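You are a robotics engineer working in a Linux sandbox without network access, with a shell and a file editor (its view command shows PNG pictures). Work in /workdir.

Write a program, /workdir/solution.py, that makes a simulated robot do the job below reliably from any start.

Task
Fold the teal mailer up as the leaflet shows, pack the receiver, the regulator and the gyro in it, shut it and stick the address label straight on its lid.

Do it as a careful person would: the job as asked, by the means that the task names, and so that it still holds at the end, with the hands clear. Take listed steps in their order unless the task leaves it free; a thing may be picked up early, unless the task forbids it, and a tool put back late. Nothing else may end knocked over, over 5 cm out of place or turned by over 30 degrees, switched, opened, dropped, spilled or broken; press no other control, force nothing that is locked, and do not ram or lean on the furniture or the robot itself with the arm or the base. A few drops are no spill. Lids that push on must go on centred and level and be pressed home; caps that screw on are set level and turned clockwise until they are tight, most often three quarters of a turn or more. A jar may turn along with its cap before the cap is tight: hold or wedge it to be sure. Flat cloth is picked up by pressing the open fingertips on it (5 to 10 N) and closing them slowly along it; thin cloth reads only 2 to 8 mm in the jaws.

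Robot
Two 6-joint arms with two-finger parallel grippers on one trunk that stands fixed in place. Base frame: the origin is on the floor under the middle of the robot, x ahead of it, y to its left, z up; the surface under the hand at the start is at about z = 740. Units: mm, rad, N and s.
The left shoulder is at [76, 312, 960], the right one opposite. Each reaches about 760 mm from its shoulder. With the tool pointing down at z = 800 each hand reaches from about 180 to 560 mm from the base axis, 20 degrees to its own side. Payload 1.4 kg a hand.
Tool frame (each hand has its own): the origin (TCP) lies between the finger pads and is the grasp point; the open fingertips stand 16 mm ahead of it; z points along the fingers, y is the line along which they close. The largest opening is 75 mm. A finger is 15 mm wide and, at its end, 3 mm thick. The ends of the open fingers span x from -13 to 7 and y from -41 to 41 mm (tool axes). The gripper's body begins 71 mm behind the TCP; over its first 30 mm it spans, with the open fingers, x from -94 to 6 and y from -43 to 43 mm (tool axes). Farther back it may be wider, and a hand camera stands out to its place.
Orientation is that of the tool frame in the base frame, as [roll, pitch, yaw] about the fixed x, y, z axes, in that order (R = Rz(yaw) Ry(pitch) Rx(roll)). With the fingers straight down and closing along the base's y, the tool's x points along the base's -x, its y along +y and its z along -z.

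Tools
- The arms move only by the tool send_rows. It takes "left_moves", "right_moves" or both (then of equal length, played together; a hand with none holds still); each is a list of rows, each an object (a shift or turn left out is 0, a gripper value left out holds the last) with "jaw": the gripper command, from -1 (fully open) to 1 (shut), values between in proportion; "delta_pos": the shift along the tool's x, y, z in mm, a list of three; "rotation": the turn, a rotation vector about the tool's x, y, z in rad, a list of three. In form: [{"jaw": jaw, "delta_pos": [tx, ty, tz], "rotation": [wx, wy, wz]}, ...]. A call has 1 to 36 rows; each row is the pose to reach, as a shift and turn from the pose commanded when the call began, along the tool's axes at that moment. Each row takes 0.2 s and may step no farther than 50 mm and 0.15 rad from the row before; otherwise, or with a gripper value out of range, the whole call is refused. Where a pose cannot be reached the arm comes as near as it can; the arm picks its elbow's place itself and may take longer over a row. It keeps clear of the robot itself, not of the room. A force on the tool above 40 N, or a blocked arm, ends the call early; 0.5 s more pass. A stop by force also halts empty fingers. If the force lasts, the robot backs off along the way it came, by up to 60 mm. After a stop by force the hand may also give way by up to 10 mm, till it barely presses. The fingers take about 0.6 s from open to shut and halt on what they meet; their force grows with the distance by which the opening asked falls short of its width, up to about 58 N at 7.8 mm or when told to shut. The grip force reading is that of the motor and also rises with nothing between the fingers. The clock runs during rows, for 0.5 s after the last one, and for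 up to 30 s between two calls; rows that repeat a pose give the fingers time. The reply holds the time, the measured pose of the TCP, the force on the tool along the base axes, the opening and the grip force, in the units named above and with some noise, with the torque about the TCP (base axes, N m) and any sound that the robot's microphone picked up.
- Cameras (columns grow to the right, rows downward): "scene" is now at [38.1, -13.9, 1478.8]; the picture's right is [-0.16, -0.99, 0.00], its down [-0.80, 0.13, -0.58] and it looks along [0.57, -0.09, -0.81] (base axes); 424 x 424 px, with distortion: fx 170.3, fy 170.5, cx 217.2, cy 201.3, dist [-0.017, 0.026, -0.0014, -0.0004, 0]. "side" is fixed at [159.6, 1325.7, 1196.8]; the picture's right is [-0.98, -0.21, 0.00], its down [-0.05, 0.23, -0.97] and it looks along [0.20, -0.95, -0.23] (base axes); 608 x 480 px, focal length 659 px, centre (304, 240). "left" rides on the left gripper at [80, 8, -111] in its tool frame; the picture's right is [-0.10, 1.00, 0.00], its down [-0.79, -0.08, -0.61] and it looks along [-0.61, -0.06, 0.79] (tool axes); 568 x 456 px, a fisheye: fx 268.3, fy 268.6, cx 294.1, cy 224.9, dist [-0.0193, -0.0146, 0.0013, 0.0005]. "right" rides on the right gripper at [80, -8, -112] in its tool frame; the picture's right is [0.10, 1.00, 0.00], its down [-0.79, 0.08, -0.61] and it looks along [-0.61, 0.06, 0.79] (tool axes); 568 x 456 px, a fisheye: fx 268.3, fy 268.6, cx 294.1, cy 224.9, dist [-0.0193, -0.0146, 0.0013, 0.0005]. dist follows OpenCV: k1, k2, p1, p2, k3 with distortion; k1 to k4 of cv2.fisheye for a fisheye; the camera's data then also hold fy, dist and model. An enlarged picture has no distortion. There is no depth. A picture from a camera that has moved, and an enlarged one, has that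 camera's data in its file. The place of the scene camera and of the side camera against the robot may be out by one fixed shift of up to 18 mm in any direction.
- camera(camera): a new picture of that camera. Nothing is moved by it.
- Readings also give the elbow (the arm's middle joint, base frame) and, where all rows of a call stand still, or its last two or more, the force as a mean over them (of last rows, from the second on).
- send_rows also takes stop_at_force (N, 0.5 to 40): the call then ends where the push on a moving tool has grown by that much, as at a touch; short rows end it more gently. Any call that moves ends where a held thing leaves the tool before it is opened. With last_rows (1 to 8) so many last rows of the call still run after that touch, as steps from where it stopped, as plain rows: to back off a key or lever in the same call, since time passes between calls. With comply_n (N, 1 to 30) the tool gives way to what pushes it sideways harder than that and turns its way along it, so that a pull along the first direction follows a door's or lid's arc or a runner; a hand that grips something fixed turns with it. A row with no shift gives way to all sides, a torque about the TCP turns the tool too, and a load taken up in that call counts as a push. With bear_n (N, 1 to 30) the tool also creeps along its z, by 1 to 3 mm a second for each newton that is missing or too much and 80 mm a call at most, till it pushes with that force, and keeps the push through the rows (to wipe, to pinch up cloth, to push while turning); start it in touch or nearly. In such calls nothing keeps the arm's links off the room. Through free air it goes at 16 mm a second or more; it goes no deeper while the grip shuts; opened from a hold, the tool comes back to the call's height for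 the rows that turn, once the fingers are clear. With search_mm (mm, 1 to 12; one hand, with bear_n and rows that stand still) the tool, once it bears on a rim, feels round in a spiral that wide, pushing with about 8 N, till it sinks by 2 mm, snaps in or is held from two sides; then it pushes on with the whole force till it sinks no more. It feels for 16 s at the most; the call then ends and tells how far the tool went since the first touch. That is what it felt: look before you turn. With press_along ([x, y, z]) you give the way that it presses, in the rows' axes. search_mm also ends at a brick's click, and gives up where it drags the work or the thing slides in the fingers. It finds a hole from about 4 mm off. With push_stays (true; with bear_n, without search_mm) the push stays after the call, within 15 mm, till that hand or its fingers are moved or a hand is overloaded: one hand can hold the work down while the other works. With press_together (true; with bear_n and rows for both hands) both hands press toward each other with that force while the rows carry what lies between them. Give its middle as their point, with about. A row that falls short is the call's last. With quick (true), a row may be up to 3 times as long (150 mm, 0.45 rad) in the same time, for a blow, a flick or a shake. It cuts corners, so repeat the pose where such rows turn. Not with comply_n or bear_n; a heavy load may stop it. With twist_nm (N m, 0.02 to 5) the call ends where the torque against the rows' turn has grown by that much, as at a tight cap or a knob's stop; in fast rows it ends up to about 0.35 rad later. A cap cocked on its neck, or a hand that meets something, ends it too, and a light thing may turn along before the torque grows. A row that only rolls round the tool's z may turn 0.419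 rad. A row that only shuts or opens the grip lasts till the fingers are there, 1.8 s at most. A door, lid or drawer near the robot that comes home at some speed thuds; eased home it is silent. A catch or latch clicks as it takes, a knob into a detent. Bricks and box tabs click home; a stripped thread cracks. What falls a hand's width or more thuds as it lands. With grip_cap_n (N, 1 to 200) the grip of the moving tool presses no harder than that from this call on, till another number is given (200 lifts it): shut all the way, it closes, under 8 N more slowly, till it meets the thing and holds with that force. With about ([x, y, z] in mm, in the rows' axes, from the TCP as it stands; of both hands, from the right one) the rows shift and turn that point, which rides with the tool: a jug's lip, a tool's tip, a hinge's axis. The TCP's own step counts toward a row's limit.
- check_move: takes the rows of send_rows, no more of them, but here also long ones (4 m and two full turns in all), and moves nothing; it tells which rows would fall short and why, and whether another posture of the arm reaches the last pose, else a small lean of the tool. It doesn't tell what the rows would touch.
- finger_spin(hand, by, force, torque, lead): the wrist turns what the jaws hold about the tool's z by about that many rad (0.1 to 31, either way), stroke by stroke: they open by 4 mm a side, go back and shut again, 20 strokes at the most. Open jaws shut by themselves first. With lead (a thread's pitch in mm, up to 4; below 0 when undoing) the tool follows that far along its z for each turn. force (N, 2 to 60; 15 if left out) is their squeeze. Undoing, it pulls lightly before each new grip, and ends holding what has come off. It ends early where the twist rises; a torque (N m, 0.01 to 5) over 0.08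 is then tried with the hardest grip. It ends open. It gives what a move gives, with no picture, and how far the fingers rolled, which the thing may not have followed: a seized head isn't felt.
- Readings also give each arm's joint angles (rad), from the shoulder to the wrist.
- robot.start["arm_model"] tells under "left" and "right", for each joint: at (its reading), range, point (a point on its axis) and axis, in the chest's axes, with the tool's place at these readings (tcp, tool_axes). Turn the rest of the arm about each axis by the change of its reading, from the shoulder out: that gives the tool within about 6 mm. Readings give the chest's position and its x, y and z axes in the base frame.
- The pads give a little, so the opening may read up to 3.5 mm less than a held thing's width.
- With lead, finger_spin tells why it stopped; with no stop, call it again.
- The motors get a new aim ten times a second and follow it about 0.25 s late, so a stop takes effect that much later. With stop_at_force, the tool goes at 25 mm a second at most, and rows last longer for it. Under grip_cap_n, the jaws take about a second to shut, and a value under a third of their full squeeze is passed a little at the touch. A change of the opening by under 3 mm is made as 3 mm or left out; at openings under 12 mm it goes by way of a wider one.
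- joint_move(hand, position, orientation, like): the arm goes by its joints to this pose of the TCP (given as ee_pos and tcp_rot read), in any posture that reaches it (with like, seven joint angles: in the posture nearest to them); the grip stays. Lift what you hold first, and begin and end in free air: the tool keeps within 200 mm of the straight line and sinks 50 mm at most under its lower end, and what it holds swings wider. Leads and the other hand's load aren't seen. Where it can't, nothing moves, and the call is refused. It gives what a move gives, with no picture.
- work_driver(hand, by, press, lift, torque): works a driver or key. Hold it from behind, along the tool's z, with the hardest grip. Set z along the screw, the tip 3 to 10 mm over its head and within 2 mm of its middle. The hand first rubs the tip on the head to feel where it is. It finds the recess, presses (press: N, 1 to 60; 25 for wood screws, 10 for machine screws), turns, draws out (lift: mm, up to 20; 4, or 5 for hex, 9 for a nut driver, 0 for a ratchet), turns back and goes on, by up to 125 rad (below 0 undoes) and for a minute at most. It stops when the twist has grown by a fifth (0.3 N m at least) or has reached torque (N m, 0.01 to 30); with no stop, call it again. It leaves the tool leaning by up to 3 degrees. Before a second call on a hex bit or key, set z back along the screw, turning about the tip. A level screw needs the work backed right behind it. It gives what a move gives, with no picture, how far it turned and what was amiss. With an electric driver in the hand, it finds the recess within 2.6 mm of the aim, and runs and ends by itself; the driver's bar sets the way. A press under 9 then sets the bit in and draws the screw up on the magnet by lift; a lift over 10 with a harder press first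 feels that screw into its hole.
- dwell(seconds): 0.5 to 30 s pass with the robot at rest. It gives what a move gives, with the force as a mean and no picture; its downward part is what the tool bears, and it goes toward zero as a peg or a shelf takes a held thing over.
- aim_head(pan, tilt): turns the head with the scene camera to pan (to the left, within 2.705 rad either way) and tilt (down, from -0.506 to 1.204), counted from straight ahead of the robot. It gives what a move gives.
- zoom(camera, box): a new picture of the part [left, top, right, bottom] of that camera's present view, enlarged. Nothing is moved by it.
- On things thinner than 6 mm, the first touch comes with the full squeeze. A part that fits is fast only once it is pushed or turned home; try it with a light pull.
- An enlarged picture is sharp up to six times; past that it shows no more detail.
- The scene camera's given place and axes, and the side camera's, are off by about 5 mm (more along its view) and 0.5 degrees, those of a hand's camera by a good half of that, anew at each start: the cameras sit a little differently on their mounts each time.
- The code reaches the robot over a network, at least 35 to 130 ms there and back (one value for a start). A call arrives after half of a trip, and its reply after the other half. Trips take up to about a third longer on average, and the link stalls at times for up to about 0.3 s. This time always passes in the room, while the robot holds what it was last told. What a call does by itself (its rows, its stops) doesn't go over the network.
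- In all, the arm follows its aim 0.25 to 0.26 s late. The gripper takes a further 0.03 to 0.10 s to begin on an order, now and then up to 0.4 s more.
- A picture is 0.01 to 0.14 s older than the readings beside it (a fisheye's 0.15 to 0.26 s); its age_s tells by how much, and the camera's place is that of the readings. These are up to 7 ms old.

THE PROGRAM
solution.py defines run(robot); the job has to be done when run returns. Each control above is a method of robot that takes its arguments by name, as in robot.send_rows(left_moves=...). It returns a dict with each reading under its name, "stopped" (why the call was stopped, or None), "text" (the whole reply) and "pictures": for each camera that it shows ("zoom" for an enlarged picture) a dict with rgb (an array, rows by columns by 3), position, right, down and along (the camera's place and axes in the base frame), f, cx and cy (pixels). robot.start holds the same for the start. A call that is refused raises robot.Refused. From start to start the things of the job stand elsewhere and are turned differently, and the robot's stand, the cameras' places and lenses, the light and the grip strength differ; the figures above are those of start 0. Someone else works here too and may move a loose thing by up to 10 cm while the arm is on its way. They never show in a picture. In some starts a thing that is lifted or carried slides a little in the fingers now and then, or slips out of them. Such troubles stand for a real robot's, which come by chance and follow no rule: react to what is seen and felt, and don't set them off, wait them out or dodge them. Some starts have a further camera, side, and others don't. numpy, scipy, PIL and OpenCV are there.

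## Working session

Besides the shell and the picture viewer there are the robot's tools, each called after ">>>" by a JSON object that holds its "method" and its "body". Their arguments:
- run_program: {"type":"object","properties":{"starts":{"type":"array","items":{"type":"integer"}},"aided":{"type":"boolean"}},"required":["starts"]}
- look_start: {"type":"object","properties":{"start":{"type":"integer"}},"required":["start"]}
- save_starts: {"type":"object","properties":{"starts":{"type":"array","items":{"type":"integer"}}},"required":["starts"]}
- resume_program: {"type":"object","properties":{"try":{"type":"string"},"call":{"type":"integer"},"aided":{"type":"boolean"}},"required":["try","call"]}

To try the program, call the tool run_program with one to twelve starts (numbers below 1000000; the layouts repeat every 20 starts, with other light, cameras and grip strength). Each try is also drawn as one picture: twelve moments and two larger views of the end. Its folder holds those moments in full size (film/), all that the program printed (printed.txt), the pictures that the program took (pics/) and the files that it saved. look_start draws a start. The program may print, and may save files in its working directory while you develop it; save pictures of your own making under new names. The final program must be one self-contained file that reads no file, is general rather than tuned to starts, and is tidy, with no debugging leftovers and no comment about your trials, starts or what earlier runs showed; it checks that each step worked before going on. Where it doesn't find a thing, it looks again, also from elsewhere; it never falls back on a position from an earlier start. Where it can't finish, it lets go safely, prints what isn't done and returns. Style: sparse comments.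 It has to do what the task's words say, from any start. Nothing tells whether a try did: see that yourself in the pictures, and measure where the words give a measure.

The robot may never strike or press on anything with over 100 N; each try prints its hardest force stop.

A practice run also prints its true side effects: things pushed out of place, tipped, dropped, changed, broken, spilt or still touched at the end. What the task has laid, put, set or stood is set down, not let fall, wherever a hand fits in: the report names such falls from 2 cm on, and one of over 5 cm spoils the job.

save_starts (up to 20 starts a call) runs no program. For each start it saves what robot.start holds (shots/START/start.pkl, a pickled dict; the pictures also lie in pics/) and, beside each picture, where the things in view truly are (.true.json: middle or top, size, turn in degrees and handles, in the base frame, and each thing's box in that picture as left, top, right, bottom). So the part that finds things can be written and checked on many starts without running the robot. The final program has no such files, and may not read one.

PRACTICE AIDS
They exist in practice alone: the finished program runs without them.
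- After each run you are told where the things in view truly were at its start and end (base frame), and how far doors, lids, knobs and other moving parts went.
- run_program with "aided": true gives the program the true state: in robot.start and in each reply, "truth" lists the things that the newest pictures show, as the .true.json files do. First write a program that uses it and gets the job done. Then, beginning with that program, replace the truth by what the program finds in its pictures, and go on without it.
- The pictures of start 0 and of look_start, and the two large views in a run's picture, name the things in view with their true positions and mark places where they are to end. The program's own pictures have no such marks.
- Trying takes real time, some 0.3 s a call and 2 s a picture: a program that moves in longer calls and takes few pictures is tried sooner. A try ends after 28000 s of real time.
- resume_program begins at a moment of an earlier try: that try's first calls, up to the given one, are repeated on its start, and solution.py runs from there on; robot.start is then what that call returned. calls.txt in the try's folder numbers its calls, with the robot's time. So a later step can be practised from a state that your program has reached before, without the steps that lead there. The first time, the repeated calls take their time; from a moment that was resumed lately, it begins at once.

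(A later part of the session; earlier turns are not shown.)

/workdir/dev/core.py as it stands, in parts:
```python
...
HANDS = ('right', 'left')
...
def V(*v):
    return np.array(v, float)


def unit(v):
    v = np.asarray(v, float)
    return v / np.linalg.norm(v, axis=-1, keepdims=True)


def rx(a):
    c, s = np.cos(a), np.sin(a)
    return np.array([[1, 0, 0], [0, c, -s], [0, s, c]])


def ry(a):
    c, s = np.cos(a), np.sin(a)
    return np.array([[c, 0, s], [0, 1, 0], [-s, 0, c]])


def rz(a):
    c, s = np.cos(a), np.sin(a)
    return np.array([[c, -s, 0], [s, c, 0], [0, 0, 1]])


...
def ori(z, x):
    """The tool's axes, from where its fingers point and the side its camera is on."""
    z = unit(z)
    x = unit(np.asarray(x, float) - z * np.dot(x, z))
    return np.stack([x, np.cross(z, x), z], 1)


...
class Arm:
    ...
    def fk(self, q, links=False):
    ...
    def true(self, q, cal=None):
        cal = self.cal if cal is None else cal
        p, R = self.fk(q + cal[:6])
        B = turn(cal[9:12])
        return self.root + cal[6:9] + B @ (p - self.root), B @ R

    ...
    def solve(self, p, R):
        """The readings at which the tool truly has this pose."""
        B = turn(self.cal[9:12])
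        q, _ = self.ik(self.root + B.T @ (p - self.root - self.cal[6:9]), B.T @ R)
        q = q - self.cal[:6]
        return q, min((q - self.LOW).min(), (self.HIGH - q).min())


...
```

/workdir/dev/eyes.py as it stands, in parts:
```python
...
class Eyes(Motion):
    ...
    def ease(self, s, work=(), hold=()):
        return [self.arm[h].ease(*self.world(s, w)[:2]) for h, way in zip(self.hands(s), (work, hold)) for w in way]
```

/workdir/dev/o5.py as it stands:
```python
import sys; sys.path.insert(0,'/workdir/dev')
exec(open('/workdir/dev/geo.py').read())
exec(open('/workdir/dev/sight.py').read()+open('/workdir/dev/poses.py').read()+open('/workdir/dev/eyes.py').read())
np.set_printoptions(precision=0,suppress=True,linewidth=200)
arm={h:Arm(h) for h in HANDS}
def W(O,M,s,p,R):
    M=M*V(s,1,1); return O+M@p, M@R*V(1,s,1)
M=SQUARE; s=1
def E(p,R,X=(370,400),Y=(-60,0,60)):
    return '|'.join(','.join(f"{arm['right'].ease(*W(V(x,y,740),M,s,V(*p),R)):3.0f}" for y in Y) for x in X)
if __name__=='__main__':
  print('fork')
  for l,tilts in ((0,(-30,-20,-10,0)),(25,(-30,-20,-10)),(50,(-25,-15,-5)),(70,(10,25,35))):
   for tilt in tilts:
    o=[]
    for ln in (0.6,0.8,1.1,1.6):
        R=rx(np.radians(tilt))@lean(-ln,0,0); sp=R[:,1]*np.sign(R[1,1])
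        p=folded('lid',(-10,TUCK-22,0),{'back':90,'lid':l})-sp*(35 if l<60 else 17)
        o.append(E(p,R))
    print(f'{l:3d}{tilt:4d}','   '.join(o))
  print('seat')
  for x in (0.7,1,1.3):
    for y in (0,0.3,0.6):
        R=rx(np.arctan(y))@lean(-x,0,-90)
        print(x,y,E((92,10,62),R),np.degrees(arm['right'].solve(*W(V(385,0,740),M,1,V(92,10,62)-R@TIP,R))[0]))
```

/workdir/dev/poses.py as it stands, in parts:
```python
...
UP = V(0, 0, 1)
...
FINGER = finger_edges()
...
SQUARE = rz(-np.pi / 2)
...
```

>>> {"method": "resume_program", "body": {"try": "096_start4", "call": 298, "aided": true}}

```text
start 4: the program ran to its end; ended at 704 s after 18 calls; force stops 0; side effects: ml label is still touched; picture: runs/098_start4/film.png
truly, at the start (base frame, mm): teal mailer middle [258.0, -112.0, 741.0], turned -104.0 degrees; receiver middle [343.0, 270.0, 752.0], turned -10.0 degrees; teal mailer inside top [262.0, -113.0, 743.0], turned -104.0 degrees; regulator middle [335.0, 195.0, 753.0], turned -3.0 degrees; gyro middle [351.0, 345.0, 752.0], turned -1.0 degrees; address label middle [328.0, -466.0, 815.0], turned -94.0 degrees; teal mailer back wall middle [343.0, -134.0, 741.0], turned to -0.0 degrees (shut 90.0, open 0.0); teal mailer left inner wall middle [306.0, 76.0, 741.0], turned to 0.0 degrees (shut 90.0, open 0.0); teal mailer left wall top middle [297.0, 43.0, 741.0], turned to 0.0 degrees (shut 90.0, open 0.0); teal mailer left back ear middle [370.0, -22.0, 741.0], turned to 0.0 degrees (shut 90.0, open 0.0); teal mailer left outer wall middle [289.0, 9.0, 741.0], turned to -0.0 degrees (shut 90.0, open 0.0); teal mailer lid middle [427.0, -155.0, 741.0], turned to -0.0 degrees (shut 90.0, open 0.0); teal mailer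 right back ear middle [314.0, -245.0, 741.0], turned to 0.0 degrees (shut 90.0, open 0.0); spares tray middle [343.0, 270.0, 746.0], turned -7.0 degrees; teal mailer front wall middle [173.0, -91.0, 741.0], turned to 0.0 degrees (shut 90.0, open 0.0); teal mailer right outer wall middle [227.0, -234.0, 741.0], turned to -0.0 degrees (shut 90.0, open 0.0)
truly, at the end (base frame, mm): teal mailer middle [384.0, -8.0, 741.0], turned -92.0 degrees; address label middle [312.0, -463.0, 857.0], turned -89.0 degrees; teal mailer right wall top middle [381.0, -98.0, 804.0], turned to 91.9 degrees (shut 90.0, open 0.0); teal mailer right lid wing middle [382.0, -87.0, 779.0], turned to 98.1 degrees (shut 90.0, open 0.0); teal mailer right outer wall middle [381.0, -102.0, 773.0], turned to 89.6 degrees (shut 90.0, open 0.0); teal mailer right inner wall middle [381.0, -94.0, 773.0], turned to 87.5 degrees (shut 90.0, open 0.0); teal mailer lid middle [385.0, -8.0, 802.0], turned to 91.2 degrees (shut 90.0, open 0.0); label feeder middle [376.0, -470.0, 777.0], turned -94.0 degrees; teal mailer tuck flap middle [331.0, -6.0, 772.0], turned to 88.4 degrees (shut 90.0, open 0.0); teal mailer front wall middle [328.0, -6.0, 773.0], turned to 89.2 degrees (shut 90.0, open 0.0); teal mailer back wall middle [440.0, -10.0, 773.0], turned to 91.2 degrees (shut 90.0, open 0.0); teal mailer left lid wing middle [388.0, 71.0, 779.0], turned to 97.6 degrees (shut 90.0, open 0.0); teal mailer left wall top middle [388.0, 82.0, 804.0], turned to 92.8 degrees (shut 90.0, open 0.0); teal mailer left inner wall middle [388.0, 78.0, 773.0], turned to 86.6 degrees (shut 90.0, open 0.0); teal mailer left front ear middle [356.0, 83.0, 772.0], turned to 89.9 degrees (shut 90.0, open 0.0); teal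 mailer left outer wall middle [388.0, 85.0, 773.0], turned to 89.6 degrees (shut 90.0, open 0.0)
truly, parts that move: teal mailer back wall turns from 90 (shut) to 0 (open) degrees: -0 at the start, -0 to 91.2 on the way, 91.2 at the end; teal mailer left inner wall turns from 90 (shut) to 0 (open) degrees: 0 at the start, 0 to 86.6 on the way, 86.6 at the end; teal mailer left wall top turns from 90 (shut) to 0 (open) degrees: 0 at the start, 0 to 92.8 on the way, 92.8 at the end; teal mailer left back ear turns from 90 (shut) to 0 (open) degrees: 0 at the start, 0 to 0 on the way, 0 at the end; teal mailer left outer wall turns from 90 (shut) to 0 (open) degrees: -0 at the start, -0 to 89.6 on the way, 89.6 at the end; teal mailer lid turns from 90 (shut) to 0 (open) degrees: -0 at the start, -0 to 91.2 on the way, 91.2 at the end; teal mailer right back ear turns from 90 (shut) to 0 (open) degrees: 0 at the start, 0 to 0 on the way, 0 at the end; teal mailer front wall turns from 90 (shut) to 0 (open) degrees: 0 at the start, 0 to 89.2 on the way, 89.2 at the end
```

```bash
cd /workdir; ./o 98; ./mont 98 4 300
```

```text
in tip [ 31.  -21.9   9.8] F [-0.8 -1.2  0.9] w 40.3 label [ 0.3  0.8 -1.5] -94.0 0 [0. 1.]
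14 tip [ 31.3 -23.1   9.3] F [ 2.1  0.5 -0.1] w 14.1 label [0.3 0.8 3.5] -94.0 0 [ 0. 10.]
shut tip [ 28.7 -24.3  13.1] F [ 0.8 -2.7  0.9] w 0.4 label [0.2 1.8 8.5] -94.0 0 [ 0. 21.]
(-1, 0, 7) tip [ 27.9 -24.1  16. ] F [ 1.5 -1.2 -0.9] w 0.4 label [ 0.2  1.8 10.5] -94.0 5 [ 0. 23.]
(-3, -1, 14) tip [ 26.9 -24.5  22.8] F [ 1.9 -0.4 -1.3] w 0.4 label [-0.8  1.7 13.5] -94.0 19 [ 0. 30.]
(-6, -2, 24) tip [ 24.7 -24.1  33. ] F [ 1.   0.3 -0.8] w 0.4 label [-0.8  2.7 18.5] -95.0 21 [ 0. 40.]
(-10, -4, 38) tip [ 20.8 -25.6  47.9] F [ 0.2  0.1 -0.4] w 0.4 label [-3.6 -0.5 26.5] -94.0 32 [ 0. 55.]
(-10, -15, 60) tip [ 21.6 -36.8  69. ] F [-0.2  0.9 -1.6] w 0.4 label [ -1.5 -15.4  40.5] -89.0 44 [ 7. 76.]
MARK 316
(1200, 600) 8
```

View /workdir/pics/a.png

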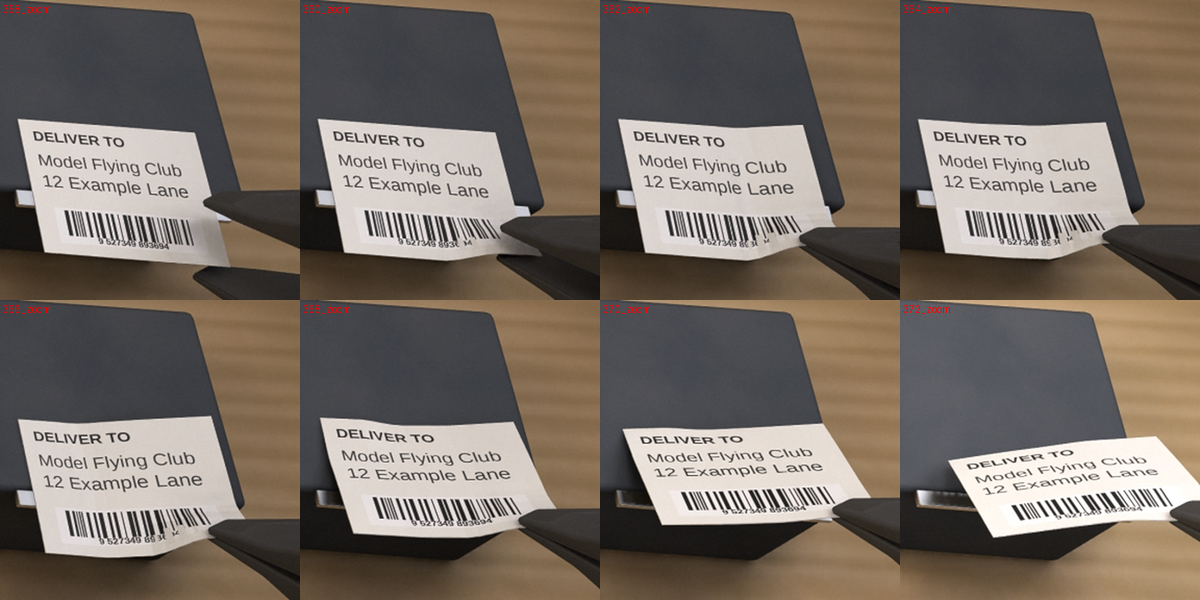

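```bash
cd /workdir; cat > dev/o8.py <<'E'
exec(open('/workdir/dev/o5.py').read().split("if __name__")[0])
import json,glob
def truth(n):
    T={}
    for f in glob.glob(f'/workdir/shots/{n}/pics/*.true.json'):
        d=json.load(open(f)); d=d if isinstance(d,list) else d.get('things',d.get('truth'))
        for t in d: T[t['name']]=t
    return T
def lp(h,dip,tw,t=0):
    A,B=rx(-np.radians(dip)),ry(-np.radians(tw))
    sheet=ry(-np.radians(tw+8)*t)@(V(52.5,0,0)+rx(-np.radians(dip+2)*t)@V(0,-45,0))
    return V(-42.5,35,0)+sheet+B@(V(21,0,0)+A@V(0,-12,0)), B@A@rz(np.radians(h))@ori((0,1,0),(-1,0,0))
def clear(h,dip,tw):
    p,R=lp(h,dip,tw); P=p+np.vstack([FINGER,FINGER*V(1,-1,1)])@R.T
    return P[(P[:,0]<95)&(P[:,1]>-60),2].min()
from itertools import product
print('lay: best ease,dip,twist for box at')
LAYS={}
for h in range(0,81,10):
    o=[]
    for O in ((370,0),(400,0),(385,60),(385,-30)):
        best=[]
        for dip,tw in product(range(5,51,5),range(0,51,5)):
            if clear(h,dip,tw)<1: continue
            e=min(arm['right'].ease(*W(V(*O,740),SQUARE,1,p+V(4,-3,65),R)) for p,R in (lp(h,dip,tw),lp(h,dip,tw,1)))
            best.append((max(18-e,0)**2/20+(dip+tw/2)/8,round(e),dip,tw))
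        o.append(min(best)[1:])
    print(h,o)
for n in range(20):
    l=truth(n)['address label']; p=V(*l['centre']); L=rz(np.radians(l['yaw'])); o=[]
    for s in (1,-1):
        A=arm[HANDS[::s][0]]; M=L*V(s,1,1)
        for h in range(10,81,10):
            best=[]
            for dip,tw in product(range(10,51,10),range(10,51,10)):
                t,R=lp(h,dip,tw); ahead=unit(R[:,2]*V(1,1,0))
                e=min(A.ease(p+M@(t+d),M@R*V(1,s,1)) for d in (-35*ahead-6*UP,0,V(-10,-15,60)))
                q,_=A.solve(p+M@t,M@R*V(1,s,1)); beyond=p[1]-min(k[1] for k in A.fk(q,True)[4:6])
                best.append((max(18-e,0)**2/20+(dip+tw/2)/8+max(beyond-140,0)**2/300,round(e),dip,tw))
            b=min(best)
            if b[0]<9.5: o.append(f"{'RL'[s<0]}{h}:{b[1]}/{b[2]},{b[3]}")
    print(n,p[:2],l['yaw'],' '.join(o))
E
python3 dev/o8.py
```

```text
lay: best ease,dip,twist for box at
0 [(7, 20, 40), (16, 20, 30), (4, 15, 50), (15, 20, 35)]
10 [(16, 20, 25), (18, 15, 25), (16, 15, 30), (16, 15, 30)]
20 [(17, 15, 30), (20, 5, 50), (20, 5, 40), (16, 10, 45)]
30 [(15, 15, 30), (17, 5, 40), (19, 5, 35), (15, 5, 50)]
40 [(17, 15, 35), (19, 5, 35), (16, 5, 30), (16, 5, 45)]
50 [(16, 5, 30), (21, 5, 30), (23, 5, 30), (16, 5, 30)]
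60 [(18, 5, 25), (24, 5, 25), (23, 5, 25), (21, 5, 25)]
70 [(21, 5, 20), (16, 5, 15), (23, 5, 20), (28, 5, 20)]
80 [(26, 5, 15), (27, 5, 15), (24, 5, 15), (23, 5, 15)]
0 [ 354. -434.] -109.0 R10:15/50,10 R20:15/30,10 R30:23/30,10 R40:27/30,10 R50:19/20,30 R60:16/10,30 R70:30/10,40 R80:24/10,50 L40:16/20,10 L50:16/10,10 L60:7/10,10
1 [ 278. -338.] -98.0 R40:14/50,30 R50:13/30,50 R60:16/30,50 R70:23/10,50 R80:24/10,50 L50:17/20,30 L60:18/20,20 L70:16/10,30 L80:23/10,30
2 [ 249. -356.] -93.0 R30:14/50,30 R40:17/50,40 R50:13/30,50 R60:12/10,50 R70:22/10,50 R80:17/10,50 L70:16/10,30 L80:23/10,30
3 [ 272. -309.] -116.0 R70:15/30,50 R80:14/30,50 L30:17/30,20 L40:15/30,10 L50:19/20,30 L60:18/20,20 L70:19/10,10 L80:33/10,10
4 [ 328. -466.] -94.0 R10:30/40,10 R20:16/30,10 R30:29/30,10 R40:21/10,30 R50:28/10,40 R60:26/10,50 R70:16/10,50
5 [ 391. -485.] -70.0 R10:19/20,10 R20:16/10,30 R30:27/10,50 R40:21/10,50 R50:17/20,50
6 [ 318. -404.] -58.0 R10:30/40,10 R20:15/10,50 R30:18/10,50 R40:24/20,50 R50:16/20,50 R60:14/30,50 L80:7/10,30
7 [ 251. -363.] -91.0 R30:14/50,30 R40:20/50,40 R50:13/30,50 R60:18/10,50 R70:20/10,50 R80:15/10,50 L70:16/10,30 L80:23/10,30
8 [ 327. -410.] -106.0 R20:17/50,10 R30:13/40,10 R40:27/30,10 R50:19/20,30 R60:17/10,40 R70:28/10,40 R80:23/10,50 L40:13/30,20 L50:13/20,20 L60:15/10,10 L70:22/10,10
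9 [ 433. -299.] -89.0 R10:21/50,10 R20:14/20,10 R30:15/10,10 R40:29/10,30 R50:36/10,40 R60:37/10,40 R70:42/10,50 R80:26/10,50 L10:15/10,20 L20:22/10,20 L30:21/10,10 L40:23/10,10 L50:24/10,10 L60:25/10,10 L70:26/10,10 L80:26/10,10
10 [ 371. -451.] -122.0 R10:12/50,10 R20:18/50,10 R30:16/30,10 R40:26/30,10 R50:22/20,30 R60:18/20,20 R70:27/10,30 R80:31/10,40
11 [ 359. -356.] -70.0 R10:32/40,10 R20:21/30,10 R30:19/30,30 R40:38/30,30 R50:27/10,50 R60:23/10,50 R70:14/10,50 L70:16/10,30 L80:20/10,30
12 [ 442. -373.] -59.0 R10:15/10,40 R20:21/10,50 R30:27/10,50 R40:33/10,50 R50:19/10,50 R60:15/30,50 L60:12/10,10 L70:15/10,10 L80:17/10,10
13 [ 341. -354.] -115.0 R30:11/50,10 R40:15/40,10 R50:19/30,10 R60:18/20,20 R70:16/10,30 R80:37/10,40 L20:12/30,10 L30:15/30,10 L40:17/20,10 L50:30/10,10 L60:31/10,10 L70:32/10,10 L80:12/10,10
14 [ 410. -433.] -81.0 R10:16/10,20 R20:18/10,30 R30:20/10,30 R40:29/10,40 R50:26/10,40 R60:22/10,50 R70:12/20,50
15 [ 252. -333.] -98.0 R40:14/50,30 R50:13/30,50 R60:15/30,50 R70:15/30,50 R80:22/10,50 L60:13/20,20 L70:16/10,30 L80:23/10,30
16 [ 306. -448.] -115.0 R30:17/30,10 R40:27/30,10 R50:19/20,30 R60:17/10,40 R70:28/10,40 R80:24/10,50 L30:8/30,10 L40:11/30,10 L50:9/20,10 L60:6/10,10
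17 [ 351. -458.] -88.0 R10:35/40,10 R20:17/30,10 R30:15/10,20 R40:25/10,40 R50:25/10,40 R60:23/10,50 R70:15/20,50
18 [ 358. -368.] -70.0 R10:35/40,10 R20:20/30,10 R30:19/30,30 R40:16/10,40 R50:31/10,50 R60:21/10,50 R70:15/20,50 L70:16/10,30 L80:19/10,30
19 [ 305. -338.] -80.0 R10:14/50,10 R20:13/40,10 R30:18/30,20 R40:30/30,30 R50:23/20,40 R60:25/10,50 R70:22/10,50 R80:15/10,50 L60:17/10,40 L70:16/10,30 L80:23/10,30
```

```bash
cd /workdir && ls && ls dev && wc -l dev/core.py dev/box.py dev/sight.py dev/poses.py dev/eyes.py dev/devlib.py dev/steps.py && cat mk
```

```text
__pycache__
d4
dev
dump.py
dump2.py
f
mk
mont
o
p
pics
runs
sh
shots
solution.py
start0
a1.py
a10.py
a2.py
a3.py
a4.py
a5.py
a6.py
a7.py
a8.py
a9.py
box.py
c1.py
cal.py
core.py
d1.py
d2.py
d3.py
d4.py
d5.py
devlib.py
dry.py
e.py
e1.py
e2.py
e3.py
e4.py
e5.py
e6.py
eyes.py
geo.py
lag.py
lay.py
lg.py
lib0.py
mkcal.py
o1.py
o2.py
o3.py
o4.py
o5.py
o6.py
o7.py
o8.py
opt.py
ortho.py
pl.py
pl1.py
pl2.py
pl2_90.txt
pl3.py
pl4.py
pl5.py
pl68.txt
pnp.pkl
pnp.py
poses.py
rec.py
sight.py
steps.py
steps_082.py
steps_084.py
steps_087.py
steps_090.py
steps_094.py
steps_old.py
t1.py
t10.py
t11.py
t12.py
t13.py
t14.py
t15.py
t16.py
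t17.py
t18.py
t19.py
t2.py
t20.py
t21.py
t22.py
t23.py
t3.py
t4.py
t5.py
t6.py
t7.py
t8.py
t9.py
v1.py
v2.py
v3.py
x.py
x1.py
  304 dev/core.py
   51 dev/box.py
  121 dev/sight.py
   66 dev/poses.py
  183 dev/eyes.py
   38 dev/devlib.py
  663 dev/steps.py
 1426 total
#!/bin/bash
# mk exp.py [run call [start]]
cd /workdir; { cat dev/core.py dev/box.py dev/sight.py dev/poses.py dev/eyes.py; if [ -n "$2" ]; then echo "STATE = '$(base64 -w0 runs/$(printf %03d $2)_start${4:-*}/state$3.pkl)'"; else echo "STATE = None"; fi; cat dev/devlib.py dev/steps.py $1; } > solution.py; python3 -m py_compile solution.py
```

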